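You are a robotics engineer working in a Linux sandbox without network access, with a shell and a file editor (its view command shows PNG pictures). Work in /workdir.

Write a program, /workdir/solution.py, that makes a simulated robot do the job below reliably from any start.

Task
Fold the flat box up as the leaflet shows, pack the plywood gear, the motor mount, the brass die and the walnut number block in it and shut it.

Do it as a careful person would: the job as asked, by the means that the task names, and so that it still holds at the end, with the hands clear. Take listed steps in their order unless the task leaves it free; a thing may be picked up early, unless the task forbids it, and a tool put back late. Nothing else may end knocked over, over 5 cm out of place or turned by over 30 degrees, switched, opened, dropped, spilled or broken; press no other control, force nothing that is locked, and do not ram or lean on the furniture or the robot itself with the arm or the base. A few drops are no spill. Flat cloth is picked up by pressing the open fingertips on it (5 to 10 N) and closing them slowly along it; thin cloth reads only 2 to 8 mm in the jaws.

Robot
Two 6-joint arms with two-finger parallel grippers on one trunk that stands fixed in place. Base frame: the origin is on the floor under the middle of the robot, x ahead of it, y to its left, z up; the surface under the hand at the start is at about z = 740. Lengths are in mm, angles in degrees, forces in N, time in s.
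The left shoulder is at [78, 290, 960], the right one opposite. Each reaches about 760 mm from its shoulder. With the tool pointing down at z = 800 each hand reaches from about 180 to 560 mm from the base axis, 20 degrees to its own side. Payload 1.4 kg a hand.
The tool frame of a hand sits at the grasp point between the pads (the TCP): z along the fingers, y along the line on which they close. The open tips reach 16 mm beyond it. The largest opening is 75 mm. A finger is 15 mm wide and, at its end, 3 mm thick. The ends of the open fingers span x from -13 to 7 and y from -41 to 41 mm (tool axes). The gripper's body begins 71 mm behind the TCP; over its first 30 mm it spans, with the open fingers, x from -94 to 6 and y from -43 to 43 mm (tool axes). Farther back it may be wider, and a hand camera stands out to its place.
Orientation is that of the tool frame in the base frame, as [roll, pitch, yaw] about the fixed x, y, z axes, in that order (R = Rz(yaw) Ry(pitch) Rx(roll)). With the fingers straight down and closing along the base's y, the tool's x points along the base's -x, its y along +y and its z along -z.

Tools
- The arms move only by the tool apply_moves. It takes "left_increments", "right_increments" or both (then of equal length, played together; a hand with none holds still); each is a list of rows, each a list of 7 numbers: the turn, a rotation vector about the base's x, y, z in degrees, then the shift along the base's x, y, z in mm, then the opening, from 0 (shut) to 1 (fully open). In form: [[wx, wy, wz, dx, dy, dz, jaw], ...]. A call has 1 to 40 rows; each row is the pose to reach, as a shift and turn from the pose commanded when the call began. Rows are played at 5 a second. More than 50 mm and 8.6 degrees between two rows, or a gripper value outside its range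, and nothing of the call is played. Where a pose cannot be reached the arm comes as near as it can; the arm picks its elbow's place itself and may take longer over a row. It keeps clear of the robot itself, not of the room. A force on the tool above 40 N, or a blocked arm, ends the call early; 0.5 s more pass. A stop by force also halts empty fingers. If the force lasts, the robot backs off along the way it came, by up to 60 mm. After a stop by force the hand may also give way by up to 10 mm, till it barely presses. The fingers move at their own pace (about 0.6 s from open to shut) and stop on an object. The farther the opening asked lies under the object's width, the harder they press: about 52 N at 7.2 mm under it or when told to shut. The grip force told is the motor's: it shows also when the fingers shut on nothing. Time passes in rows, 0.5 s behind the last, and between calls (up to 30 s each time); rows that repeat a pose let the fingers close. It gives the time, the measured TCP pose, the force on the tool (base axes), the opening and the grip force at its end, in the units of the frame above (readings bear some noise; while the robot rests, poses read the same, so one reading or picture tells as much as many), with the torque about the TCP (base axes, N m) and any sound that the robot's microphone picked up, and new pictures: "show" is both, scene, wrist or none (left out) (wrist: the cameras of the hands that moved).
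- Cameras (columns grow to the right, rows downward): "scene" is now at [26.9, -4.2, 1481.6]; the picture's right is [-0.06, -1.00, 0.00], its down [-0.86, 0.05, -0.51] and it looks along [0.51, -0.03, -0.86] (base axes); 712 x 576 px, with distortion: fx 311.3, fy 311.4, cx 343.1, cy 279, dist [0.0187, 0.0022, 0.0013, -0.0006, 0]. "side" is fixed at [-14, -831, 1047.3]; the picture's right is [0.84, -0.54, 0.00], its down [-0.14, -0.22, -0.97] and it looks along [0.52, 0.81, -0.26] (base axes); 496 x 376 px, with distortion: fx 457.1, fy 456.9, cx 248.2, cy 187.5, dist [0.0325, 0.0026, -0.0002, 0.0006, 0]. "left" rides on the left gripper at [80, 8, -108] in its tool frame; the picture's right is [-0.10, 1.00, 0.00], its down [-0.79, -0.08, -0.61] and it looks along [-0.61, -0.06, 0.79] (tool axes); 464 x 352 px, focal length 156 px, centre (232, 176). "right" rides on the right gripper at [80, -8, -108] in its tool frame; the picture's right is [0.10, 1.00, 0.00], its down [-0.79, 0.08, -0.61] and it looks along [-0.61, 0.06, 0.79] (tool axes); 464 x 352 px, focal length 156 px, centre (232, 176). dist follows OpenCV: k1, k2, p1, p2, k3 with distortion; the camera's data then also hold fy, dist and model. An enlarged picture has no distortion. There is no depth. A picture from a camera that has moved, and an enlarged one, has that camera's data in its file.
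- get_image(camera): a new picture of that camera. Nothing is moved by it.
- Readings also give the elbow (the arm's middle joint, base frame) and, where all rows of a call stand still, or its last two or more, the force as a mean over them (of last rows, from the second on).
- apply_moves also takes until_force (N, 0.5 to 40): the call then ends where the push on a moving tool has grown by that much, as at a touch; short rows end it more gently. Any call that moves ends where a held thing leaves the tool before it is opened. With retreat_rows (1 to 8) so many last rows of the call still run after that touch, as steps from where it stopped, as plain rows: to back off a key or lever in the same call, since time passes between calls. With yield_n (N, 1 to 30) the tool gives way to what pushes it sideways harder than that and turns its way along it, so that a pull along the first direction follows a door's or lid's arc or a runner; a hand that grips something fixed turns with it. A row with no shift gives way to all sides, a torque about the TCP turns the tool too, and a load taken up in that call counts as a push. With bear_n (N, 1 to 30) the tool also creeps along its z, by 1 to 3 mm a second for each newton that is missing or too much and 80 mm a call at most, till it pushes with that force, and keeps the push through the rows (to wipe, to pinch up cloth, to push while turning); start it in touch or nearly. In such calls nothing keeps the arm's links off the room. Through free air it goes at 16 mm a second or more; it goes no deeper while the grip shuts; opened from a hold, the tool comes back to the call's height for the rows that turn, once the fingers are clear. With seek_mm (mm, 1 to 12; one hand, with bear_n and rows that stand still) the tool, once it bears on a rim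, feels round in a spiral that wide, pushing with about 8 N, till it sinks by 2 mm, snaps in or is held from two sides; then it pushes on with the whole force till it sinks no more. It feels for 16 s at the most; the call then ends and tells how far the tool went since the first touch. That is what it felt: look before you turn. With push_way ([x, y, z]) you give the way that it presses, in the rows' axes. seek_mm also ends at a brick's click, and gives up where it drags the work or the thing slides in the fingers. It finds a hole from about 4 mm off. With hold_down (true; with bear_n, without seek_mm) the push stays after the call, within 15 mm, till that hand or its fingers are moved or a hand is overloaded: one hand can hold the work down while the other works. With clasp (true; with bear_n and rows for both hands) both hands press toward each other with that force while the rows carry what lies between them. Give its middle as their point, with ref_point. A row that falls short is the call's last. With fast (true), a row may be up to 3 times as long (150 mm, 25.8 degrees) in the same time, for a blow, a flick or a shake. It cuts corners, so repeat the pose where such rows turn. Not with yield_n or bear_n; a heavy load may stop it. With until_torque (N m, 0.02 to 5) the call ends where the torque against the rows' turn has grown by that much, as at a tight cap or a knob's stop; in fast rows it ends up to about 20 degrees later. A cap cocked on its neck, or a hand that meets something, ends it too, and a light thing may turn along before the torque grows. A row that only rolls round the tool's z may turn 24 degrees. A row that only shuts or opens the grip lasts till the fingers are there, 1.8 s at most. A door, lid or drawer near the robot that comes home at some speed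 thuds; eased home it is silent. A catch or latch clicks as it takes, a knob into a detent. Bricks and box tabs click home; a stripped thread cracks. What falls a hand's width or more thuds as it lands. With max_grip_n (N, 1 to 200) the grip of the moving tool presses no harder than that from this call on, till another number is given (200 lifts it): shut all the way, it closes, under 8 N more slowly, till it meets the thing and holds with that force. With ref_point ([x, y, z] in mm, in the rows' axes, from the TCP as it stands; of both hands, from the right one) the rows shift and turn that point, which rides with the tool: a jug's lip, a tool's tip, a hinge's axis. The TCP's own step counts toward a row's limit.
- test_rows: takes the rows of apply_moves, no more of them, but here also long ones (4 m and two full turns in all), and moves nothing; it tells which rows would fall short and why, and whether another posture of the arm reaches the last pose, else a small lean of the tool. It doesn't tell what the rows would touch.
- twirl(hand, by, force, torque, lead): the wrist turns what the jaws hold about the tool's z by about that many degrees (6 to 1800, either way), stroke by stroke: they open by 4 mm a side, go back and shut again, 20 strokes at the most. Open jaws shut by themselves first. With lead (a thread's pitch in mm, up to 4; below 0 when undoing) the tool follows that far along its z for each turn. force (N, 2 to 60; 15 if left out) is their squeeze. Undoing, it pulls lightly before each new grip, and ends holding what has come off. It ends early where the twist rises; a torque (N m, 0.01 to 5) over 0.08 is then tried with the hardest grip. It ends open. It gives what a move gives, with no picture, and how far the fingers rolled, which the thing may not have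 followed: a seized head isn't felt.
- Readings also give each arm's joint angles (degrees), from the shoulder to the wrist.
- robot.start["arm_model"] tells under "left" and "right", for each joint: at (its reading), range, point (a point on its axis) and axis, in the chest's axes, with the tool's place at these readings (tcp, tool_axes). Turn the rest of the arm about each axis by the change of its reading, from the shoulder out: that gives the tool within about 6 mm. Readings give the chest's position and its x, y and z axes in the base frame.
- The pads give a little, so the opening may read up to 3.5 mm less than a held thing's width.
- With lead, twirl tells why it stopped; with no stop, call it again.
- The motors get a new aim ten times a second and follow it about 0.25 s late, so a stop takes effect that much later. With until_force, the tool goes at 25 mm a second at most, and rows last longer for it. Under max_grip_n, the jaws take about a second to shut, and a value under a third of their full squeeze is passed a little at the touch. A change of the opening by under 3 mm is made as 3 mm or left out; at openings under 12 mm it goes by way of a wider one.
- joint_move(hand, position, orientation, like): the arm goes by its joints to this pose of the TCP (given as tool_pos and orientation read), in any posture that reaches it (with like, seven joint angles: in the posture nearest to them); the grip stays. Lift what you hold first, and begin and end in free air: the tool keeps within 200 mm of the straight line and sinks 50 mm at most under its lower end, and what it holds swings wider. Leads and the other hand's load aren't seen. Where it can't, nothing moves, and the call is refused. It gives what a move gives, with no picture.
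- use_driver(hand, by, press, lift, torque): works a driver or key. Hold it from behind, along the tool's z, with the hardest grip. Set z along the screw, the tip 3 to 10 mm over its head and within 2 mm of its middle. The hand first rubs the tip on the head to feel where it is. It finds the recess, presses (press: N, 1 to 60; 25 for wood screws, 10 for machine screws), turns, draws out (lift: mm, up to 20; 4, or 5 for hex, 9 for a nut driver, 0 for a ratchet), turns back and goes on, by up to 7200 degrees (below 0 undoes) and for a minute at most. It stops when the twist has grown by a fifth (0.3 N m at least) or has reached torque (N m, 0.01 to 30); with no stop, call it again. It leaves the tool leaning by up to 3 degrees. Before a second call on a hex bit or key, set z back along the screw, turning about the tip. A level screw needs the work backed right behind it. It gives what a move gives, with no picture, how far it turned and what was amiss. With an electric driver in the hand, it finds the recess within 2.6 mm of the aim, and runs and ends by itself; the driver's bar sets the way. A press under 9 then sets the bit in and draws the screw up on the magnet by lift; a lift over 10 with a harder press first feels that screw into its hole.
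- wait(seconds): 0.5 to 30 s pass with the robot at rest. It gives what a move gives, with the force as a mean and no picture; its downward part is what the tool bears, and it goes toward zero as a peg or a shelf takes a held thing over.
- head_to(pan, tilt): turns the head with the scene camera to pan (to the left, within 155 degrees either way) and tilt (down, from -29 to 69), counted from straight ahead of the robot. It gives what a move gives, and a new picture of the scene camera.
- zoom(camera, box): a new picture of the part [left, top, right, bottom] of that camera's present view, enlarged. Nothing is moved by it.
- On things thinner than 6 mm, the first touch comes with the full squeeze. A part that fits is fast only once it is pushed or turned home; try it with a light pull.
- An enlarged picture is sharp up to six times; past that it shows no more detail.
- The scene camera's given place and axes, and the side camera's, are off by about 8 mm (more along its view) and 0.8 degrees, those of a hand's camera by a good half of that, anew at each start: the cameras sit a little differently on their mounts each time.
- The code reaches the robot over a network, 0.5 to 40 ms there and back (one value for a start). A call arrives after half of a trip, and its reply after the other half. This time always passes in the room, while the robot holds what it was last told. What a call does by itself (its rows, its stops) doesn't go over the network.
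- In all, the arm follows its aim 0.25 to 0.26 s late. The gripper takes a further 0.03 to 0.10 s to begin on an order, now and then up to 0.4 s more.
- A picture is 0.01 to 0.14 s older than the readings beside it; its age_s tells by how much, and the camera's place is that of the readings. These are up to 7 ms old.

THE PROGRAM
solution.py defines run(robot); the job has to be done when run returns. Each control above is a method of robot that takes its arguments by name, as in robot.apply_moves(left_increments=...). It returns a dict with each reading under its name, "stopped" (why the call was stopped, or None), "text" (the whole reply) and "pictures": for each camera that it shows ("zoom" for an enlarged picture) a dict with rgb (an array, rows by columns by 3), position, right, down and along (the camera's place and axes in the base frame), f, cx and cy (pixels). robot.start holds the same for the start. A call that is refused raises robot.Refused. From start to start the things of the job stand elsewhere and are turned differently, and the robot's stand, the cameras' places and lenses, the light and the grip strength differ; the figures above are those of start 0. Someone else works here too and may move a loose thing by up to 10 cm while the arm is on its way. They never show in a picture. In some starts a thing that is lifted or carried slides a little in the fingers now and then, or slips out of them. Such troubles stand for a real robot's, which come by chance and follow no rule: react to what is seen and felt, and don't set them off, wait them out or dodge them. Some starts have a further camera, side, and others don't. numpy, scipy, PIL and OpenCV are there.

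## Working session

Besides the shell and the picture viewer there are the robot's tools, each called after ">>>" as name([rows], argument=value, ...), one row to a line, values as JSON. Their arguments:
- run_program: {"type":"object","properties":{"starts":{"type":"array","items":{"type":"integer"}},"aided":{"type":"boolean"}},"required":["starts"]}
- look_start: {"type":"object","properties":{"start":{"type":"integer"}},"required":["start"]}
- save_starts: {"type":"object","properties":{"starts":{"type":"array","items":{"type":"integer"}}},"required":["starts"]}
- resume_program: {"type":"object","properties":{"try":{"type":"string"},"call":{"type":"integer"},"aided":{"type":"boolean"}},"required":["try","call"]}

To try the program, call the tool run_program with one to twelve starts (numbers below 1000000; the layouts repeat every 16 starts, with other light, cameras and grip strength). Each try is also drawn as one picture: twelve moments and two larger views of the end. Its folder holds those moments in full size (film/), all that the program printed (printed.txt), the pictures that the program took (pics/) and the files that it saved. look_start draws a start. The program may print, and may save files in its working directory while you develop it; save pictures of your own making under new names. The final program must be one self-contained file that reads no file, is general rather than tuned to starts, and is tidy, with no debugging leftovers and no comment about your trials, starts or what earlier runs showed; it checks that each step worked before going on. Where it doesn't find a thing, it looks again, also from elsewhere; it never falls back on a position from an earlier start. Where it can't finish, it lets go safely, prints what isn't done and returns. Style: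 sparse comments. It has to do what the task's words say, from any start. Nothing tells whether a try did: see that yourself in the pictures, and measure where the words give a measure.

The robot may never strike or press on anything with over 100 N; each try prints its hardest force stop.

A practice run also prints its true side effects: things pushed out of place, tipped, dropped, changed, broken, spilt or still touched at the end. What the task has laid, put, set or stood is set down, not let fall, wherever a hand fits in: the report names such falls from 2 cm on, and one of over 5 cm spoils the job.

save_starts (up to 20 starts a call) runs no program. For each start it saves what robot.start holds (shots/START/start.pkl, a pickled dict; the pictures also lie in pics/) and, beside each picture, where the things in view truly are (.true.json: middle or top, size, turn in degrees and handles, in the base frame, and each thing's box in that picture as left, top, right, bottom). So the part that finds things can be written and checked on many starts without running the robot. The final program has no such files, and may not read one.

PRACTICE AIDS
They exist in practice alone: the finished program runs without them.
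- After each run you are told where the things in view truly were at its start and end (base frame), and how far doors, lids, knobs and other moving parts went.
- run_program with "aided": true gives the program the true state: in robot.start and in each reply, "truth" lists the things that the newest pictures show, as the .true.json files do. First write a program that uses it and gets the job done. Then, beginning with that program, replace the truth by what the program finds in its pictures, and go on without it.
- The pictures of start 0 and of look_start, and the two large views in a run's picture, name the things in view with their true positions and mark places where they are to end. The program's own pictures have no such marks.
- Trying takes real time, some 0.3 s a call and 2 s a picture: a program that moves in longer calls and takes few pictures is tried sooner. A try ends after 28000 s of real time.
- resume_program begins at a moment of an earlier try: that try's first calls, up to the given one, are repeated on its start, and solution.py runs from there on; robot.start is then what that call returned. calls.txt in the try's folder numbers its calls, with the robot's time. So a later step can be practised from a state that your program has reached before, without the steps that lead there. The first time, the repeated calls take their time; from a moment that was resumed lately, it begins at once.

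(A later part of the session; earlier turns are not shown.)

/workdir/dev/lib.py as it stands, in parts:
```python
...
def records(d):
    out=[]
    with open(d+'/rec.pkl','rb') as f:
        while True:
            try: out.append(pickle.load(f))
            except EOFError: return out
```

```bash
cd /workdir/dev; cat build.py dev.py hooks.py r_all.py e4.py lg.py edit.py olib.py; ls ../runs | tail -30
```

```text
import sys,glob,base64,zlib,os
# usage: build.py main.py [run call] ; build.py final
os.chdir('/workdir/dev')
src=''.join(open(m+'.py').read() for m in open('modules.txt').read().split())
if sys.argv[1]=='final':
    src+=open('main.py').read()
else:
    src+=open('hooks.py').read()+open('dev.py').read()
    src+='\nSAVES=[]\n'
    for run,call in zip(sys.argv[2::2],sys.argv[3::2]):
        d=glob.glob(f'/workdir/runs/{run}*')[0]
        src+=f"SAVES.append(({int(call)},{base64.b64encode(zlib.compress(open(f'{d}/state_{call}.pkl','rb').read()))!r}))\n"
    src+='\n\n'+open(sys.argv[1]).read()
    src+='''
_run=run
def run(robot):
    try: _run(robot)
    except Exception:
        log(traceback.format_exc()[-1200:]); print('exception')
'''
compile(src,'s','exec'); open('/workdir/solution.py','w').write(src)


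_REC = open('rec.pkl', 'wb')


def record(*a):
    pickle.dump(a, _REC); _REC.flush()


class Logged(Packer):
    limit = 1e9

    def view(self, name, picture):
        view = super().view(name, picture)
        view.call = self.robot.calls
        record('view', view.call, name, getattr(view, 'q', None), getattr(view, 'lag', None), self.robot.angles(), self.robot.box(),
               {n: t for n, t in self.robot.fresh.items() if not n.startswith('flat box ')})
        return view

    def send(self, rows, options):
        self.robot.before = {side: arm.command for side, arm in self.arms.items()}
        return super().send(rows, options)

    def fit(self, view, *a):
        record('fit', view.call, self.belief.x.copy(), np.float32(self.belief.P), dict(self.belief.guess))
        ok = super().fit(view, *a)
        if not ok:
            log('      fit refused', view.call, view.name)
        return ok

    def locate(self):
        ok = super().locate()
        log('      locate', ok, self.belief['box'], self.robot.box())
        return ok

    def status(self):
        b, true, told = self.belief, self.robot.angles(), self.__dict__.setdefault('told', {})
        out = []
        for n in CREASES:
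            t = true.get(n, np.nan)
            if abs(b[n] - told.get(n, 0)) > 1.5 or abs(t - b[n]) > 5.5:
                out.append('%s %.0f/%.0f%s' % (brief(n), b[n], t, '!' * int(abs(t - b[n]) > 4) + '?' * int(b.spread(n) > 3.5)))
                told[n] = b[n]
        t = self.robot.box()
        return 'box %.0f,%.0f,%.0f' % tuple(b['box']) + (' e%.0f,%.0f,%.1f' % tuple((b['box'] - t + 180) % 360 - 180) if t is not None else '') + ' | ' + ' '.join(out)

    def measure(self, side):
        save(self)
        call, n = self.robot.calls, self.glances
        super().measure(side)
        log('    m%d g%d' % (call, self.glances - n), self.status())

    def settle_for(self, names):
        if len(names): log('      settle for', names)
        super().settle_for(names)

    def plan(self, choices, box):
        found = super().plan(choices, box)
        self.score = found and found[0]
        return found

    def stamp(self, *a):
        log('[%d t%.0f w%.0f]' % (self.robot.calls, self.robot.t, time.time() - _T0), *a)
        if time.time() - _T0 > self.limit:
            raise SystemError('time')

    def take(self, steps):
        save(self)
        self.began, before = self.robot.calls, Counter(self.tries)
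        self.steps = before
        ok = super().take(steps)
        if not ok: self.stamp('no way for', steps)
        return ok

    def attempt(self, action, changes, way, *more):
        what = list(self.tries - self.steps)[:1] if action.__name__ != 'carry' else ('carry', more[0][:2, 3], np.degrees(np.arctan2(more[0][1, 0], more[0][0, 0])).round())
        self.stamp('s%d' % self.began, *what, way.side, '%.0f' % way.score, '%.0f' % self.score if self.score else '')
        super().attempt(action, changes, way, *more)

    def handle(self, action, name, way, *more):
        self.stamp(action.__name__, name, way.side, '%.0f' % way.score, *(['%.0f' % more[0].score, more[1]] if more else []))
        super().handle(action, name, way, *more)
        save(self)
        log('    s%d' % self.robot.calls)

    def withdraw(self):
        e = sys.exc_info()[1]
        if e: log('    MISHAP', str(e)[:150], [f.name for f in traceback.extract_tb(e.__traceback__)][1:])
        super().withdraw()

    def spot(self, name, view, near, span, *least):
        record('spot', view.call, name, view.T, near, span)
        ok = super().spot(name, view, near, span, *least)
        t = self.robot.truth.get(name)
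        e = 'e%.0f,%.0f,%.0f tilt %s' % (*(self.part_pose(name)[:2, 3] - t['centre'][:2]), (rotvec(self.part_pose(name)[:3, :3])[2] - t['yaw'] + 90) % 180 - 90 if name not in ROUND else 0, t.get('tilt')) if t and ok else ''
        if not self.tries: return ok
        log('      spot', view.call, view.name, name.split()[-1], self.part_pose(name)[:2, 3].round() if ok else 'no', e)
        return ok

    def best_places(self, *a):
        t = time.process_time()
        r = super().best_places(*a)
        log('    places %.0fs' % (time.process_time() - t), [(round(a), len(p)) for a, b, p, c in r[:4]])
        return r

    def relocate(self, step):
        save(self)
        self.began = self.robot.calls
        self.stamp('relocate', step)
        super().relocate(step)

    def survey(self):
        super().survey()
        self.stamp('surveyed', self.status(), ' '.join('%s %.0f,%.0f' % (n.split()[-1], *b[0][:2, 3]) for n, b in self.room.blocks.items() if not n.startswith('wall')))

    def pack(self):
        save(self)
        self.stamp('pack')
        super().pack()


def staged(worker, first=0, last=4):
    try:
        for stage in (worker.survey, worker.fold_up, worker.pack, worker.close)[first:last]:
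            stage()
        worker.stamp('finished')
        print('finished')
    except (Trouble, worker.robot.Refused) as trouble:
        log('TROUBLE', trouble, [f.name for f in traceback.extract_tb(trouble.__traceback__)][1:])
        print('trouble', trouble)
    worker.leave()
    worker.picture('scene')
    log('end', worker.robot.t, {brief(n): round(a) for n, a in worker.robot.angles().items()})


def watch_rows(w, names=ROLL):
    force = w.force

    def spy(side, goal, *a, **k):
        call = w.robot.calls
        behind = force(side, goal, *a, **k)
        w.robot.get_image(camera='scene')
        t, r = w.robot.angles(), w.reply
        log('      [%s n%d b%.0f F%.0f]' % ('/'.join('%.0f' % t.get(n, -99) for n in names), w.robot.calls - call - 1, behind, np.linalg.norm(r[side + '_contact_force'])))
        return behind
    w.force = spy


import pickle, os, time, sys, traceback
from PIL import Image
np.set_printoptions(precision=1, suppress=True, linewidth=200)
_OUT = open('log.txt', 'w')
_T0 = time.time()
SHORT = {'right side': 'side+', 'left side': 'side-', 'right front ear': 'front_ear+', 'left front ear': 'front_ear-',
         'right back ear': 'back_ear+', 'left back ear': 'back_ear-', 'front wall': 'front', 'wall top': 'top',
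         'inner wall': 'inner', 'back wall': 'back', 'lid': 'lid', 'lid flap': 'flap', 'right lid wing': 'wing+',
         'left lid wing': 'wing-'}
brief = lambda n: n.replace('front_ear', 'fe').replace('back_ear', 'be').replace('side', 's').replace('wing', 'w')


def log(*a):
    print(*a, file=_OUT, flush=True)


class Spy:
    def __init__(self, robot, calls=0):
        self._r, self.start, self.Refused, self.calls, self.t = robot, robot.start, robot.Refused, calls, 0
        self.truth, self.age, self.before = {}, {}, None
        self.take(robot.start)

    def take(self, r):
        self.t = r.get('t') or self.t
        self.fresh = {t['name']: t for t in r.get('truth', [])}
        self.truth.update(self.fresh)
        self.age.update(dict.fromkeys(self.fresh, self.calls))
        for l in r['text'].split('\n'):
            if not l.startswith(('t:', 'left_', 'right_', 'chest', 'head', 'taken', 'stops so', 'truth')) and 'joints allow' not in l and 'times;' not in l and 'left the tool' not in l:
                log('      >>', self.calls, re.sub(r'out of reach, approached as far as the arm can|\(the readings.*|\(1 is at the shoulder\)', '', l)[:200])

    def __getattr__(self, name):
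        def call(**k):
            self.calls += 1
            r = getattr(self._r, name)(**k)
            record('call', self.calls, name, k, {a: b for a, b in r.items() if a not in ('pictures', 'truth')}, self.before)
            self.take(r)
            return r
        return call

    def angles(self):
        return {SHORT[n[9:]]: t['now'] for n, t in self.truth.items() if n[9:] in SHORT}

    def box(self):
        b = self.truth.get('flat box')
        return vec(*b['centre'][:2], b['yaw'] - 90) if b else None


def _state(o):
    if type(o).__name__ == 'View':
        return None
    if type(o).__name__ in globals() and hasattr(o, '__dict__') and type(o).__module__ == Spy.__module__:
        return ('obj', type(o).__name__, id(o), {k: _state(v) for k, v in o.__dict__.items() if k not in ('robot', 'reply', 'views') and not callable(v)})
    if type(o) is dict:
        return {k: _state(v) for k, v in o.items()}
    return o


def _unstate(o, seen):
    if isinstance(o, tuple) and len(o) == 4 and isinstance(o[0], str) and o[0] == 'obj':
        if o[2] not in seen:
            seen[o[2]] = object.__new__(globals()[o[1]])
            seen[o[2]].__dict__.update({k: _unstate(v, seen) for k, v in o[3].items()})
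        return seen[o[2]]
    if type(o) is dict:
        return {k: _unstate(v, seen) for k, v in o.items()}
    return o


def save(rig):
    pickle.dump(_state(rig), open(f'state_{rig.robot.calls}.pkl', 'wb'))


def restore(robot):
    import base64, zlib
    rigs = [(_unstate(pickle.loads(zlib.decompress(base64.b64decode(s))), {}), c) for c, s in SAVES]
    rig, SAVED_CALL = min(rigs, key=lambda r: sum(np.abs(a.q - np.delete(robot.start[s + '_joint angles'], 2)).sum() for s, a in r[0].arms.items()))
    rig.robot, rig.reply, rig.views = Spy(robot, SAVED_CALL), robot.start, []
    rig.wide = rig.picture('scene')
    return rig


_SHOTS = [0]


def snap(rig, tag, point=(0, 0, 30), half=170, cams=('side', 'scene')):
    """Development close-ups of a point given in the box's frame."""
    X = apply(rig.belief.box(), point)
    for cam in cams:
        try:
            if cam in SIGN:
                p = rig.robot.get_image(camera=cam)['pictures'][cam]
            else:
                if cam not in rig.robot.start['pictures']:
                    rig.robot.start['pictures'][cam] = rig.robot.get_image(camera=cam)['pictures'][cam]
                v = View(rig.robot.start['pictures'][cam])
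                c = v.project(X); h = half * v.f[0] / apply(inv(v.T), X)[2]; k = v.size[1] / v.size[0]
                box = [max(0, c[0] - h), max(0, c[1] - h * k), min(v.size[0], c[0] + h), min(v.size[1], c[1] + h * k)]
                p = rig.robot.zoom(camera=cam, box=[int(b) for b in box])['pictures']['zoom']
        except rig.robot.Refused:
            continue
        im = cv2.resize(p['rgb'], (464, 360), interpolation=cv2.INTER_AREA)
        im = np.clip(im * (125.0 / im.mean()), 0, 255).astype(np.uint8)
        cv2.putText(im, tag, (4, 18), 0, 0.6, (255, 255, 0), 2)
        _SHOTS[0] += 1
        Image.fromarray(im).save(f'snap_{_SHOTS[0]:03d}.jpg', quality=90)
def run(robot):
    staged(Logged(Spy(robot)))
def run(robot):
    w = restore(robot)
    watch_rows(w)
    for k in range(2):
        if not is_latched(w.belief.angles()):
            w.take([('roll', 'front')])
    log('end', {brief(n): round(a) for n, a in w.robot.angles().items()})
"""lg.py run_start [from_call [to_call]]: compact log"""
import sys,glob,re
def show(d,a=0,b=9999):
    t=open(glob.glob(f'/workdir/runs/{d}*')[0]+'/log.txt').read(); out=[]; call=0
    for l in t.split('\n'):
        m=re.match(r'\[(\d+) t(\d+) w(\d+)\] (.*)',l)
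        if m: call=int(m[1]); l='\n%s t%s %s'%(m[1],m[2],m[4])
        elif l.startswith(('TROUBLE','end','Trace')): l='\n'+l
        else: l=' '+l.strip()
        if 'SAVED' in l or re.match(r' s\d+$',l) or not a<=call<=b: continue
        l=re.sub(r"[(),']+"," ",l) if l.startswith('\n') else l
        l=re.sub(r"\(the readings.*?\[","[",l).replace('right','R').replace('left','L').replace(' tilt 0','').replace('walnut number ','').replace('plywood ','').replace('motor ','').replace('brass ','').replace('spot ','@').replace('box ','').replace('stopped in row','stop r').replace('the force on the tool passed its limit at','')
        l=re.sub(r' \d+,-?\d+,-?\d+ e-?\d+,-?\d+,-?[0-9.]+ \|','',l); l=re.sub(r'fit refused ','x',l); l=re.sub(r'locate (T|F)\w+ \[.*?\] \[.*?\]',r'loc\1',l); l=re.sub(r", '(follow|play|send|<lambda>|try_go)'",'',l).replace('; the commanded pose is now the measured one','')
        out.append(re.sub(' +',' ',l)[:200])
    print(''.join(out))
if __name__=='__main__': show(sys.argv[1],*map(int,sys.argv[2:]))
def sub(f,a,b,n=1):
    f='/workdir/dev/'+f
    s=open(f).read(); assert s.count(a)>=1,(f,a); open(f,'w').write(s.replace(a,b) if n==0 else s.replace(a,b,n))
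def between_(f,a,b,new):
    f='/workdir/dev/'+f
    s=open(f).read(); i=s.index(a); j=s.index(b,i) if b else len(s); open(f,'w').write(s[:i]+new+s[j:])
from lib import *
import os
os.chdir('/tmp')
exec(open('/workdir/dev/hooks.py').read()); exec(open('/workdir/dev/dev.py').read())
def load(d,call):
    d=glob.glob(f'/workdir/runs/{d}*')[0]
    w=_unstate(pickle.load(open(f'{d}/state_{call}.pkl','rb')),{}); w.views=[]
    return w
def picmap(d):
    recs=records(d)
    calls=[r[1] for r in recs if r[0]=='call' and r[2] in ('get_image','zoom')]
    pics=[p for p in sorted(glob.glob(d+'/pics/*.png'),key=lambda p:int(p.split('/')[-1].split('_')[0])) if not p.split('/')[-1].startswith('000')]
    return dict(zip(calls,pics[-len(calls):])),{r[1]:r for r in recs if r[0]=='view'}
def getview(w,maps,call):
    r=maps[1][call]; v=View(loadpic(maps[0][call]),w.gains[r[2]]); v.name,v.q,v.lag,v.call=r[2],r[3],r[4],call
    v.T=w.belief.camera(v,w.belief[v.name]); v.truth=r[5:7]
    return v
def shots(d,state,calls,k=1.5,path='/tmp/a.png',cols=3):
    w=load(d,state); maps=picmap(glob.glob(f'/workdir/runs/{d}*')[0]); ims=[]
    for c in calls:
        v=getview(w,maps,c); im=overlay(v,w.belief.panels(),k=k*464/v.size[0],found=False); cv2.putText(im,str(c),(4,18),0,0.6,(255,255,0),2); ims.append(im)
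    montage(ims,min(cols,len(ims)),path)
052_start14
053_start14
054_start14
055_start14
056_start14
057_start14
058_start14
059_start22
059_start24
059_start30
060_start22
061_start24
062_start22
062_start24
062_start30
063_start18
063_start22
063_start24
063_start30
064_start18
065_start18
065_start20
065_start21
065_start22
065_start24
065_start30
066_start21
067_start24
068_start24
069_start21
```

```bash
cd /workdir/dev; cat ../runs/068_start24/log.txt | cut -c1-200; echo; cat ../runs/069_start21/log.txt | cut -c1-200 | head -60; ls ../runs/068_start24 ../runs/068_start24/film
```

```text
[214 t625 w3] s213 ('roll', 'front') left 3 10
      [3/8/24 n1 b4 F3]
      [5/12/33 n1 b4 F4]
      [9/14/37 n1 b5 F5]
      [14/15/35 n3 b12 F14]
      [50/6/21 n3 b12 F2]
      [48/6/21 n1 b4 F4]
      [59/6/21 n1 b5 F6]
      [80/6/21 n1 b2 F5]
      [85/6/20 n1 b6 F4]
      [86/7/21 n3 b11 F2]
      [89/8/22 n1 b5 F3]
      [90/8/24 n1 b3 F4]
      [91/12/30 n1 b4 F4]
      [93/18/39 n1 b3 F4]
      [94/26/45 n1 b5 F7]
      [94/38/46 n3 b7 F11]
      [94/38/49 n3 b13 F22]
      [93/38/52 n3 b16 F30]
      [93/39/52 n3 b21 F34]
      [93/48/42 n3 b27 F37]
    MISHAP the front wall does not roll over ['roll']
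    m281 g1 box 374,-73,83 e-6,1,-0.5 | front 54/54 top 22/24 inner 30/28
[286 t695 w103] s285 ('roll', 'front') left 7 13
      [54/24/28 n1 b2 F1]
      [54/24/28 n1 b1 F2]
      [54/24/28 n1 b2 F4]
      [54/24/28 n1 b2 F2]
      [54/24/28 n1 b3 F3]
      [54/24/28 n1 b3 F3]
      [67/24/28 n2 b5 F3]
      [84/24/28 n1 b4 F4]
      [88/24/28 n1 b1 F2]
      [90/24/28 n1 b1 F3]
      [88/25/28 n1 b3 F3]
      [88/25/29 n1 b1 F4]
      [90/25/29 n1 b1 F3]
      [91/32/34 n1 b2 F3]
      [92/38/39 n1 b4 F5]
      [92/38/48 n3 b7 F9]
      [92/36/59 n3 b11 F19]
      [92/37/61 n3 b15 F29]
      [91/27/82 n3 b16 F31]
      [91/32/87 n3 b20 F33]
      [91/34/102 n3 b24 F37]
    MISHAP the tabs have not clicked in ['roll']
    m362 g0 box 375,-83,83 e-5,1,-0.8 | front 52/54 top 53/28! inner 76/62! be+ 87/84
end {'s+': 81, 'fe+': 85, 'be+': 84, 'front': 54, 'back': 0, 'fe-': 85, 'be-': 85, 'top': 28, 's-': 83, 'inner': 62, 'lid': 0}

[246 t688 w4] s245 ('roll', 'front') left 3 9
      [0/23/15 n1 b2 F3]
      [3/28/19 n1 b2 F3]
      [4/33/20 n3 b7 F5]
      [8/34/17 n3 b10 F13]
      [25/34/16 n3 b6 F17]
      [46/24/16 n3 b20 F2]
      [50/24/16 n3 b11 F6]
      [72/24/16 n3 b5 F6]
      [70/24/16 n3 b14 F3]
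      [74/24/16 n3 b4 F3]
      [74/27/17 n1 b3 F3]
      [74/29/18 n1 b5 F2]
      [77/35/22 n3 b7 F3]
      [75/44/28 n3 b7 F2]
      [75/58/32 n3 b5 F3]
      [77/68/35 n3 b4 F8]
      [80/74/38 n1 b5 F9]
      [83/57/76 n2 b5 F14]
      [89/76/94 n1 b3 F8]
      [89/76/94 n3 b7 F9]
      [90/72/108 n3 b6 F10]
      >> 331 heard: click, click
      >> 333 left hand : row 1 (row 1: the arm would meet the other arm; short by 14.0 mm and 2.0 degrees)
    MISHAP a pose is out of reach ['roll', 'follow', 'play', 'send', 'send']
      settle for ('front', 'top', 'inner')
    m336 g3 box 369,-20,81 e-1,-7,-1.4 | front 87/90? top 35/79!? inner 48/100!? s+ 87/89 s- 90/89
[346 t794 w161] s345 ('roll', 'front') left 3 7
      [90/79/100 n1 b1 F2]
      [90/79/100 n1 b1 F3]
      [90/79/100 n1 b3 F2]
      [90/79/100 n1 b1 F2]
      [90/79/100 n1 b2 F3]
      [90/79/100 n1 b1 F3]
      [90/79/100 n1 b0 F3]
      [90/79/100 n1 b1 F3]
      [90/79/100 n1 b2 F1]
      [90/79/100 n1 b1 F2]
      [90/79/100 n1 b2 F1]
      [90/78/101 n1 b2 F3]
      [90/78/101 n1 b1 F4]
      [90/78/101 n1 b1 F3]
      [90/78/101 n1 b1 F3]
      [90/78/101 n1 b1 F2]
      [90/78/101 n1 b2 F2]
      [90/78/101 n1 b3 F1]
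      [90/78/103 n1 b3 F7]
      >> 395 right hand : row 27 (row 27: the arm would meet the other arm; short by 26.0 mm and 8.0 degrees)
    MISHAP a pose is out of reach ['roll', 'press_home', 'go', '<lambda>', 'try_go', 'play', 'send', 'send']
    m399 g1 box 368,-21,81 e-2,-8,-1.4 | front 89/90 top 41/77! inner 57/102! s+ 89/89 fe- 85/90!
end {'be-': 78, 's-': 89, 'back': 0, 'fe-': 90, 'be+': 86, 'w-': 0, 's+': 89, 'lid': 0, 'front': 90, 'fe+': 90, 'inner': 102, 'top': 77}
../runs/068_start24:
calls.txt
film
film.png
log.txt
pics
printed.txt
rec.pkl
solution.py
state_213.pkl
state_281.pkl
state_285.pkl
state_362.pkl

../runs/068_start24/film:
00_625s.png
01_643s.png
02_650s.png
03_655s.png
04_660s.png
05_670s.png
06_723s.png
07_727s.png
08_732s.png
09_736s.png
10_745s.png
11_778s.png
```

```bash
cd /workdir/dev; cat lib.py calls.py; ls ../runs/068_start24/pics | head -80; cat ../start0/pics/000_scene.json | head -30
```

```text
import sys; sys.path.insert(0,'/workdir/dev')
from off import *
for _f in open('/workdir/dev/modules.txt').read().split():
    exec(compile(open(f'/workdir/dev/{_f}.py').read(),_f+'.py','exec'))
np.set_printoptions(precision=2,suppress=True,linewidth=200)
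def overlay(view,poses,k=2,gain=1.4,found=True):
    im=cv2.resize(np.clip(view.rgb*gain,0,255).astype(np.uint8),None,fx=k,fy=k,interpolation=cv2.INTER_CUBIC)
    for n,T in poses.items():
        c=outline(n,CARD/2)
        for a,b in zip(c,np.roll(c,-1,0)):
            X=apply(inv(view.T)@T,np.linspace(a,b,8)); X=X[X[:,2]>20]
            if len(X)>1: cv2.polylines(im,[np.int32(((view.pixels(X)+.5)*k-.5)*16)],False,(255,0,0),1,cv2.LINE_AA,4)
    if found:
      for n,(rim,nor,seen) in getattr(view,'found',{}).items():
        for s in seen: cv2.circle(im,tuple(np.int32(((s+.5)*k-.5)*16)),24,(0,255,0),-1,cv2.LINE_AA,4)
    return im
def rundir(run,start=''):
    return sorted(glob.glob(f'/workdir/runs/{int(run):03d}_start{start}*'))[0]
def records(d):
    out=[]
    with open(d+'/rec.pkl','rb') as f:
        while True:
            try: out.append(pickle.load(f))
            except EOFError: return out
from olib import *
def show(d,a,b,tipframe=True):
    d=glob.glob(f'/workdir/runs/{d}*')[0]
    states=sorted(int(re.findall(r'(\d+).pkl',f)[0]) for f in glob.glob(d+'/state_*.pkl'))
    w=load(d.split('/')[-1],min([s for s in states if s>=b] or states[-1:]))
    box=None
    for r in records(d):
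        if r[0]=='view' and r[1]<=b and r[6] is not None: box=r[6]
        if r[0]!='call' or not a<=r[1]<=b: continue
        _,n,name,k,rep,before=r
        if name!='apply_moves': 
            if name not in('get_image','zoom'): print(n,name)
            continue
        for side in SIGN:
            rows=k.get(side+'_increments')
            if not rows: continue
            q=np.delete(np.array(rep[side+'_joint angles']),2)
            last=np.array(rows[-1]); C=pose(rot(last[:3])@before[side][:3,:3],before[side][:3,3]+last[3:6])
            lag=q-ik(side,C)[0]
            T=inv(box_pose(*box))@true_tool(side,w.belief[side],q,lag)
            wd=rep[side+'_gripper_width']
            tips=apply(T,[(0,wd/2,16),(0,-wd/2,16)])
            print(n,side[0],len(rows),'w%.0f/%.0f'%(wd,75*last[6]),'g%.0f'%rep[side+'_grip_force'],'tips',np.round(tips).astype(int).tolist(),'z',np.round(T[:3,2],2),'F',np.round(rep[side+'_contact_force']).astype(int),'lag',np.round(lag,1),'q',np.round(q).astype(int), (rep['stopped'] or '')[:30])
if __name__=='__main__': show(sys.argv[1],int(sys.argv[2]),int(sys.argv[3]))
252_zoom.json
252_zoom.png
253_scene.json
253_scene.png
254_scene.json
254_scene.png
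256_right.json
256_right.png
259_left.json
259_left.png
262_scene.json
262_scene.png
264_scene.json
264_scene.png
266_scene.json
266_scene.png
270_scene.json
270_scene.png
274_scene.json
274_scene.png
276_scene.json
276_scene.png
278_scene.json
278_scene.png
280_scene.json
280_scene.png
282_scene.json
282_scene.png
286_scene.json
286_scene.png
288_scene.json
288_scene.png
290_scene.json
290_scene.png
292_scene.json
292_scene.png
294_scene.json
294_scene.png
296_scene.json
296_scene.png
300_scene.json
300_scene.png
304_scene.json
304_scene.png
308_scene.json
308_scene.png
312_scene.json
312_scene.png
316_scene.json
316_scene.png
322_left.json
322_left.png
323_zoom.json
323_zoom.png
325_left.json
325_left.png
326_scene.json
326_scene.png
328_right.json
328_right.png
331_left.json
331_left.png
334_scene.json
334_scene.png
336_scene.json
336_scene.png
338_scene.json
338_scene.png
340_scene.json
340_scene.png
342_scene.json
342_scene.png
344_scene.json
344_scene.png
347_scene.json
347_scene.png
349_scene.json
349_scene.png
351_scene.json
351_scene.png
{"position": [26.9, -4.2, 1481.6], "right": [-0.0579, -0.9983, 0.0], "down": [-0.8567, 0.0497, -0.5135], "along": [0.5126, -0.0297, -0.8581], "f": 311.3, "cx": 343.1, "cy": 279.0, "fy": 311.4, "dist": [0.0187, 0.0022, 0.0013, -0.0006, 0], "model": "radial", "age_s": 0.033}
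```

```bash
cd /workdir/dev; for s in 30 24 18 22 21 20; do grep -E '^\[' ../runs/065_start$s/log.txt | sed -n '1p;$p' | cut -c1-80; stat -c '%y' ../runs/065_start$s/log.txt ../runs/065_start$s/solution.py; done; python3 lg.py 065_start30
```

```text
[46 t117 w162] surveyed box 330,-155,33 e5,-1,-0.2 |  leaflet 540,-340 gear 706,
[578 t1378 w1924] transfer brass die right 6 5 True
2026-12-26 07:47:57.874193882 +0000
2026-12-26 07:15:24.761221194 +0000
[47 t123 w172] surveyed box 256,64,98 e-5,2,-0.4 |  leaflet 570,113 gear 339,377
[545 t1209 w1954] s544 ('straighten', 'side+') right 15 15
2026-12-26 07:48:11.502193882 +0000
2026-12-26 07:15:27.746463251 +0000
[46 t116 w146] surveyed box 277,-199,71 e9,4,0.5 | s- 2/0 leaflet 459,-337 gear 
[558 t1333 w2292] s557 ('sweep', 'back_ear+') right 13 16
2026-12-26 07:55:25.722193882 +0000
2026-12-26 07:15:56.087877226 +0000
[46 t122 w169] surveyed box 340,-132,35 e-1,-4,-1.2 |  leaflet 483,-307 gear 438
[343 t784 w1497] relocate ('sweep', 'front_ear+')
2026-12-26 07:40:37.110193882 +0000
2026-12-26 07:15:27.473309910 +0000
[46 t113 w177] surveyed box 386,-143,33 e-6,-7,-1.4 |  leaflet 480,-295 mount 68
[461 t1181 w1900] relocate ('sweep', 'back_ear+')
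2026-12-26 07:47:14.222193882 +0000
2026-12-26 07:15:25.419489246 +0000
[46 t117 w151] surveyed box 264,-171,50 e1,-1,-0.4 |  leaflet 471,-475 gear 624,
[380 t1025 w1683] s379 carry [ 380. -160.] 80.0 right 16 
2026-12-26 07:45:55.450193882 +0000
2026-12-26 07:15:49.220242121 +0000
 locT
46 t117 surveyed 330 -155 33 e5 -1 -0.2 | leaflet 540 -340 gear 706 151 mount 562 -35 die 508 55 block 714 -16 8018 609 182
47 t117 s46 prise side+ R 13 13 m53 g0
56 t151 s55 prise side+ R 13 13 m61 g1 s+ 12/11
66 t173 s65 prise side+ R 13 13 m71 g0 s+ 24/26
74 t191 s73 prise side+ R 15 15 m79 g0 s+ 35/36
82 t207 s81 bend side+ R 4 4 m87 g0 s+ 81/79
90 t232 s89 prise side- R 15 15 m95 g0 s- 10/11
98 t249 s97 prise side- R 15 15 m104 g0 s- 25/26
107 t266 s106 prise side- R 16 16 m113 g0 s- 36/37
116 t282 s115 bend side- R 14 14 m121 g0 s- 84/83
123 t306 relocate prise top  places 43s [(158, 16), (158, 16), (158, 16), (155, 16)]
124 t306 transfer die R 7 8 False @126 R die [508. 56.] e4,-4,0 @134 R die [ 563. -201.] e4,-3,0
135 t357 transfer mount R 6 5 False @137 R mount [560. -36.] e2,-3,-1 @145 R mount [ 353. -559.] e0,-1,0
146 t380 rake block R 2 @148 R block [713. -12.] e0,-3,-1 @150 R block [658. 14.] e2,-3,0
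151 t416 rake block L 16 @155 L block [653. 10.] e-3,-7,-4 @157 L block [598. -3.] e-5,-8,-4
158 t442 transfer block R 2 4 False @161 R block [603. 0.] e0,-5,0 @169 R block [ 436. -646.] e-1,3,-1
170 t475 s123 carry [400. -80.] 74.0 R 16 27 m176 g0
179 t503 s178 prise top L 2 -6 m185 g0 front -3/-0 top 7/1!
188 t524 s187 prise top L 2 -6 m193 g0 front -1/-0 top 10/4! inner -1/3! s+ 79/79
196 t540 s195 prise top L 1 -7 m201 g0 top 14/5! inner -0/7!
204 t555 s203 prise top L 2 -6 m209 g0 front 1/-0 top 14/6! inner 0/12!
212 t571 s211 sweep back_ear+ R 15 30 m221 g0 top 14/6! inner 0/12! s+ 74/74 be+ 86/84
224 t608 s223 sweep back_ear- R 10 25 m233 g0 top 15/6! inner 1/12! s- 77/76 be- 78/78
236 t644 s235 sweep back_ear- R 17 31 m245 g0 top 15/6! inner 1/12! s- 74/74 be- 85/86
248 t678 s247 sweep front_ear+ L 15 31 m258 g0 top 15/6! inner 1/12! fe+ 86/85
261 t717 s260 straighten side+ R 16 16 m265 g0 top 15/6! inner 1/12! s+ 80/80
268 t735 s267 sweep front_ear- L 7 21 m277 g0 top 15/6! inner 1/12! s- 76/75 fe- 85/85
280 t777 s279 straighten side+ R 17 17 m284 g0 top 15/6! inner 2/12!
287 t796 s286 straighten side- R 13 13 m290 g0 top 14/6! inner 2/12! s- 84/84
293 t809 s292 roll front L 10 17 >> 341 heard: click, click m343 g0 front 90/90 top 76/79 inner 99/100 s+ 88/89 fe+ 86/90 s- 90/89 fe- 86/90
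346 t886 s345 prise flap R 16 16 m351 g0 flap 21/22 fe+ 86/90 fe- 86/90
354 t908 s353 prise flap R 16 16 m360 g0 flap 38/38 fe+ 86/90 fe- 86/90
363 t924 s362 bend flap R 14 14 m369 g0 flap 84/83 fe+ 86/90 fe- 86/90
372 t950 s371 prise wing+ R 5 5 m377 g0 top 76/79 fe+ 86/90 w+ 3/3 fe- 86/90
380 t970 s379 prise wing+ R 5 5 m385 g0 top 75/79 fe+ 86/90 w+ 9/10 fe- 86/90
388 t986 s387 prise wing+ R 2 2 m393 g0 top 75/79! fe+ 86/90 w+ 15/18 fe- 86/90
396 t1003 s395 prise wing+ R 5 5 m401 g0 top 74/79! s+ 90/89 fe+ 86/90 w+ 27/28 fe- 86/90
404 t1020 s403 prise wing+ R 10 10 MISHAP the is not as it was ['prise', 'arrive'] m408 g0 top 74/79! fe+ 86/90 be+ 1/83! fe- 86/90
411 t1031 s410 bend wing+ R 5 5 m416 g0 top 74/79! fe+ 86/90 be+ 1/83! w+ 80/79 fe- 86/90
419 t1056 s418 bend wing+ R 14 10 m424 g0 top 74/78! fe+ 86/90 be+ 1/83! w+ 82/82 fe- 86/90
427 t1082 s426 prise wing- R 16 16 >> 430 stop r 8 (R hand): 40 N MISHAP stop r 8 (R hand): 40 N ['prise'] m432 g0 top 74/78! fe+ 86/90 be+ 82/83 fe- 86/90
435 t1093 s434 prise wing- R 16 16 m441 g0 top 74/78! fe+ 86/90 fe- 86/90 w- 8/10
444 t1107 s443 prise wing- R 16 16 m449 g1 top 74/78! fe+ 86/90 fe- 86/90 w- 22/22
454 t1124 s453 prise wing- R 16 16 m459 g1 top 74/78! fe+ 86/90 fe- 86/90 w- 35/35
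464 t1142 s463 bend wing- R 12 12 m469 g0 top 74/78! fe+ 86/90 fe- 86/90 w- 83/83
472 t1166 s471 lift back R -0 14 m482 g0 top 74/78 back 16/17 lid 0/11! flap 72/71
485 t1196 s484 sweep back R 1 17 >> 491 the L forearm leant on something, up to 5 N >> 492 the L forearm leant on something, up to 5 N >> 493 the L forearm leant on something, up to 5 N m494 g0 top 74/78! back 40/41
496 t1233 pack
497 t1233 transfer mount R 13 16 True @499 R mount [ 354. -559.] e1,-1,0 >> 504 heard: thud MISHAP stop r 17 (R hand): the held thing L the tool ['transfer', 'go'] m504 g0 top 74/78 fe- 87/90 @507 scene mount [ 412. -426.] e2,-2,0
507 t1254 transfer mount R -3 -3 True @510 R mount no @511 scene mount no MISHAP the mount is not where it was ['transfer', 'close_in'] m511 g0 top 75/78 s- 87/89 fe- 87/90 @514 scene mount no @518 scene mount [ 412. -426.] e2,-2,0
518 t1272 transfer mount R -3 -3 True @520 R mount no @521 scene mount no MISHAP the mount is not where it was ['transfer', 'close_in'] m523 g0 front 92/90 top 75/78 w+ 83/81 fe- 86/90 @526 scene mount [ 411. -427.] e1,-3,0
526 t1279 transfer mount R -3 -2 True @528 R mount no @529 scene mount no MISHAP the mount is not where it was ['transfer', 'close_in'] m529 g0 top 75/78 fe- 86/90 @532 scene mount no @535 scene mount [ 412. -426.] e2,-2,0
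535 t1290 transfer mount R -3 -2 True @537 R mount no @538 scene mount no MISHAP the mount is not where it was ['transfer', 'close_in'] m538 g0 top 75/78 fe- 86/90 @541 scene mount no @544 scene mount [ 412. -426.] e2,-2,0
544 t1302 transfer mount R 4 -3 True @546 R mount [ 411. -425.] e1,-1,0 @555 R mount [ 385. -100.] e3,-2,-0
556 t1327 transfer block R 9 13 True @558 R block [ 435. -646.] e-2,3,-1 @568 R block [333. -30.] e3,-2,1
569 t1362 transfer die R 6 16 True @571 R die [ 564. -199.] e5,-1,0 MISHAP the die is not in the jaws ['transfer'] m575 g0 top 75/78 fe- 86/90 @578 scene die [ 627. -155.] e-1,-12,0
578 t1378 transfer die R 6 5 True @580 R die [ 628. -148.] e0,-5,0 @589 R die [328. -95.] e3,-0,0
TROUBLE the gear can not be reached [ pack pack ]
end 1415.7 { back : 41 s+ : 89 be+ : 85 front : 90 s- : 89 be- : 86 top : 78 fe+ : 90 fe- : 90 inner : 101 w- : 83 lid : 0 w+ : 81 flap : 71} 
```

```bash
cd /workdir/dev; cat > t3.py <<'E'
from olib import *
seen=set()
for d in sorted(glob.glob('/workdir/runs/06*')):
    try: recs=records(d)
    except Exception as e: continue
    for r in recs:
        if r[0]=='call':
            for l in r[4]['text'].split('\n'):
                if not l.startswith(('t:', 'left_', 'right_', 'chest', 'head', 'taken', 'stops so', 'truth')):
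                    k=re.sub(r'[-\d.]+','N',l)
                    k=re.sub('left|right','S',k)
                    if k[:150] not in seen:
                        seen.add(k[:150]); print(d[-11:],r[1],r[2],l[:520])
E
OMP_NUM_THREADS=1 python3 t3.py; cat ../runs/065_start30/printed.txt | tail; ls ../runs/065_start30 | grep -v state
```

```text
060_start22 1 apply_moves left joints allow a turn about the tool's z of: [120.0, -120.0]
060_start22 6 apply_moves right hand out of reach, approached as far as the arm can: row 9 (row 9: the arm would meet the robot's body; short by 8.0 mm and 3.0 degrees)
060_start22 37 apply_moves right hand out of reach, approached as far as the arm can: row 19 (row 19: joint 6 at its end (1 is at the shoulder); short by 1.0 mm and 4.0 degrees)
060_start22 55 apply_moves the left forearm leant on something, up to 5 N
060_start22 73 apply_moves right hand out of reach, approached as far as the arm can: row 25 (row 25: the arm would meet the other arm; short by 10.0 mm and 7.0 degrees)
061_start24 89 zoom 4.81 times; it has an f, cx and cy of its own
062_start22 149 apply_moves stopped in row 16 (right hand): the held thing left the tool; the commanded pose is now the measured one
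062_start24 80 apply_moves stopped in row 2 (right hand): the force on the tool passed its limit at 40 N (the readings are from after the stop); the commanded pose is now the measured one
065_start20 398 apply_moves stopped in row 6 (right hand): the arm was blocked; the commanded pose is now the measured one
065_start30 341 apply_moves heard: click, click
065_start30 504 apply_moves heard: thud
trouble the plywood gear can not be reached
calls.txt
film
film.png
log.txt
pics
printed.txt
rec.pkl
solution.py
```

```bash
cd /workdir/dev; python3 lg.py 065_start21 240 | cut -c1-260; python3 lg.py 065_start22 260| cut -c1-260
```

```text
245 t688 s244 roll front L 9 19 x271 R locT x271 R m281 g0 front 91/13! top 77/74 inner 102/16! s+ 68/70 be+ 90/86!
284 t753 s283 prise flap R 11 11 m289 g1 front 92/13! top 77/73 inner 102/16! flap 25/24 s+ 71/70 be+ 90/86!
294 t782 s293 prise flap R 15 15 m299 g0 front 92/12! top 77/73! inner 102/16! flap 39/39 be+ 90/86!
302 t802 s301 bend flap R 5 5 m307 g0 front 92/12! top 77/73! inner 102/16! flap 85/84 be+ 90/86!
310 t826 s309 prise wing- R 16 16 m315 g0 front 92/12! top 77/73! inner 102/16! be+ 90/86! w- 2/4
318 t847 s317 prise wing+ R 1 1 m323 g0 front 92/12! top 77/73! inner 102/16! be+ 90/85! w+ 12/11
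326 t864 s325 prise wing+ R -2 -2 m331 g0 front 93/12! top 77/73! inner 102/16! be+ 90/85! w+ 25/24
334 t880 s333 prise wing+ R 2 2 m340 g0 front 83/12! top 77/73! inner 102/16! be+ 90/85! w+ 40/39
343 t898 s342 bend wing+ R 12 4 m349 g0 front 83/12! top 77/73! inner 102/16! be+ 90/85! w+ 72/72
352 t924 s351 bend wing+ R 12 8 m357 g0 front 83/12! top 77/73! inner 102/16! be+ 90/85! w+ 82/82
360 t949 s359 prise wing- R 16 16 m365 g0 front 83/12! top 77/73! inner 102/16! fe+ 88/85 be+ 90/85! w- 17/17
368 t967 s367 prise wing- R 16 16 m373 g1 front 83/12! top 77/73! inner 102/16! fe+ 88/85 be+ 90/85! w- 31/30
378 t988 s377 bend wing- R 12 12 m383 g0 front 83/12! top 77/73! inner 102/16! fe+ 88/84 be+ 90/85! w- 81/80
386 t1015 s385 sweep back_ear- R 14 19 m396 g0 front 83/12! top 77/73! inner 102/16! fe+ 88/84 be+ 90/85! s- 72/71 be- 84/83
399 t1050 s398 lift back R 6 22 x411 scene x412 scene locF x411 scene m409 g0 front 85/12! top 77/73! inner 102/16! back 19/18 lid -2/-1 flap 75/73 fe+ 88/84 be+ 90/85! w- 83/80
413 t1084 no way for [ sweep back ]
413 t1084 relocate sweep back  places 7s [(40, 2), (40, 2), (40, 2), (40, 2)]
414 t1084 transfer gear R 13 15 False @416 R gear [ 263. -474.] e-11,-5,0 @424 R gear [ 309. -559.] e-13,-5,0
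425 t1118 transfer mount L -8 8 False @427 L mount [657. 190.] e-2,-14,-0 @435 L mount [450. 167.] e-1,-10,-2
436 t1142 rake die L -7 @438 L die [733. 48.] e-6,-8,0 @440 L die [715. 66.] e-7,-9,0
441 t1155 s413 carry [380. -80.] 68.0 R 16 26 x447 R locT x447 R x451 R locT x451 R m446 g1 front 85/12! top 77/72! inner 102/16! back 6/18! lid 10/-1! s+ 79/79 fe+ 88/84 be+ 2/85! w- 84/80
452 t1181 relocate sweep back_ear+  places 13s []
453 t1181 relocate sweep back_ear+  places 13s []
455 t1181 no way for [ sweep back_ear+ ]
455 t1181 relocate sweep back_ear+  places 12s []
457 t1181 no way for [ sweep back_ear+ ]
457 t1181 relocate sweep back_ear+  places 13s []
459 t1181 no way for [ sweep back_ear+ ]
459 t1181 relocate sweep back_ear+  places 13s []
461 t1181 no way for [ sweep back_ear+ ]
461 t1181 relocate sweep back_ear+ 
TROUBLE there is no place where the hands can get at the [ fold_up relocate relocate ]
end 1267.3 { back : 18 s- : 71 s+ : 79 be- : 83 be+ : 85 front : 12 fe+ : 84 lid : -1 top : 72 fe- : 86 w- : 80 flap : 73 w+ : 81 inner : 16} 

266 t687 s265 roll front L 9 16 x305 R locT >> 309 R hand : row 1 (row 1: the arm would meet the other arm; short by 13.0 mm and 2.0 degrees) MISHAP a pose is out of reach ['roll', 'press_home'] >> 311 L hand : row 1 (row 1: the arm would meet the other arm; s
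333 t784 no way for [ sweep front_ear+ ]
333 t784 relocate sweep front_ear+  places 17s []
335 t784 no way for [ sweep front_ear+ ]
335 t784 relocate sweep front_ear+  places 16s []
337 t784 no way for [ sweep front_ear+ ]
337 t784 relocate sweep front_ear+  places 16s []
339 t784 no way for [ sweep front_ear+ ]
339 t784 relocate sweep front_ear+  places 17s []
341 t784 no way for [ sweep front_ear+ ]
341 t784 relocate sweep front_ear+  places 17s []
343 t784 no way for [ sweep front_ear+ ]
343 t784 relocate sweep front_ear+ 
TROUBLE there is no place where the hands can get at the [ fold_up relocate relocate ]
end 899.1 { s+ : 88 be+ : 84 fe+ : 89 back : -2 w+ : 0 front : 78 lid : 0 s- : 88 top : -4 be- : 78 w- : 0 fe- : 89 inner : 122 flap : 0} 
```

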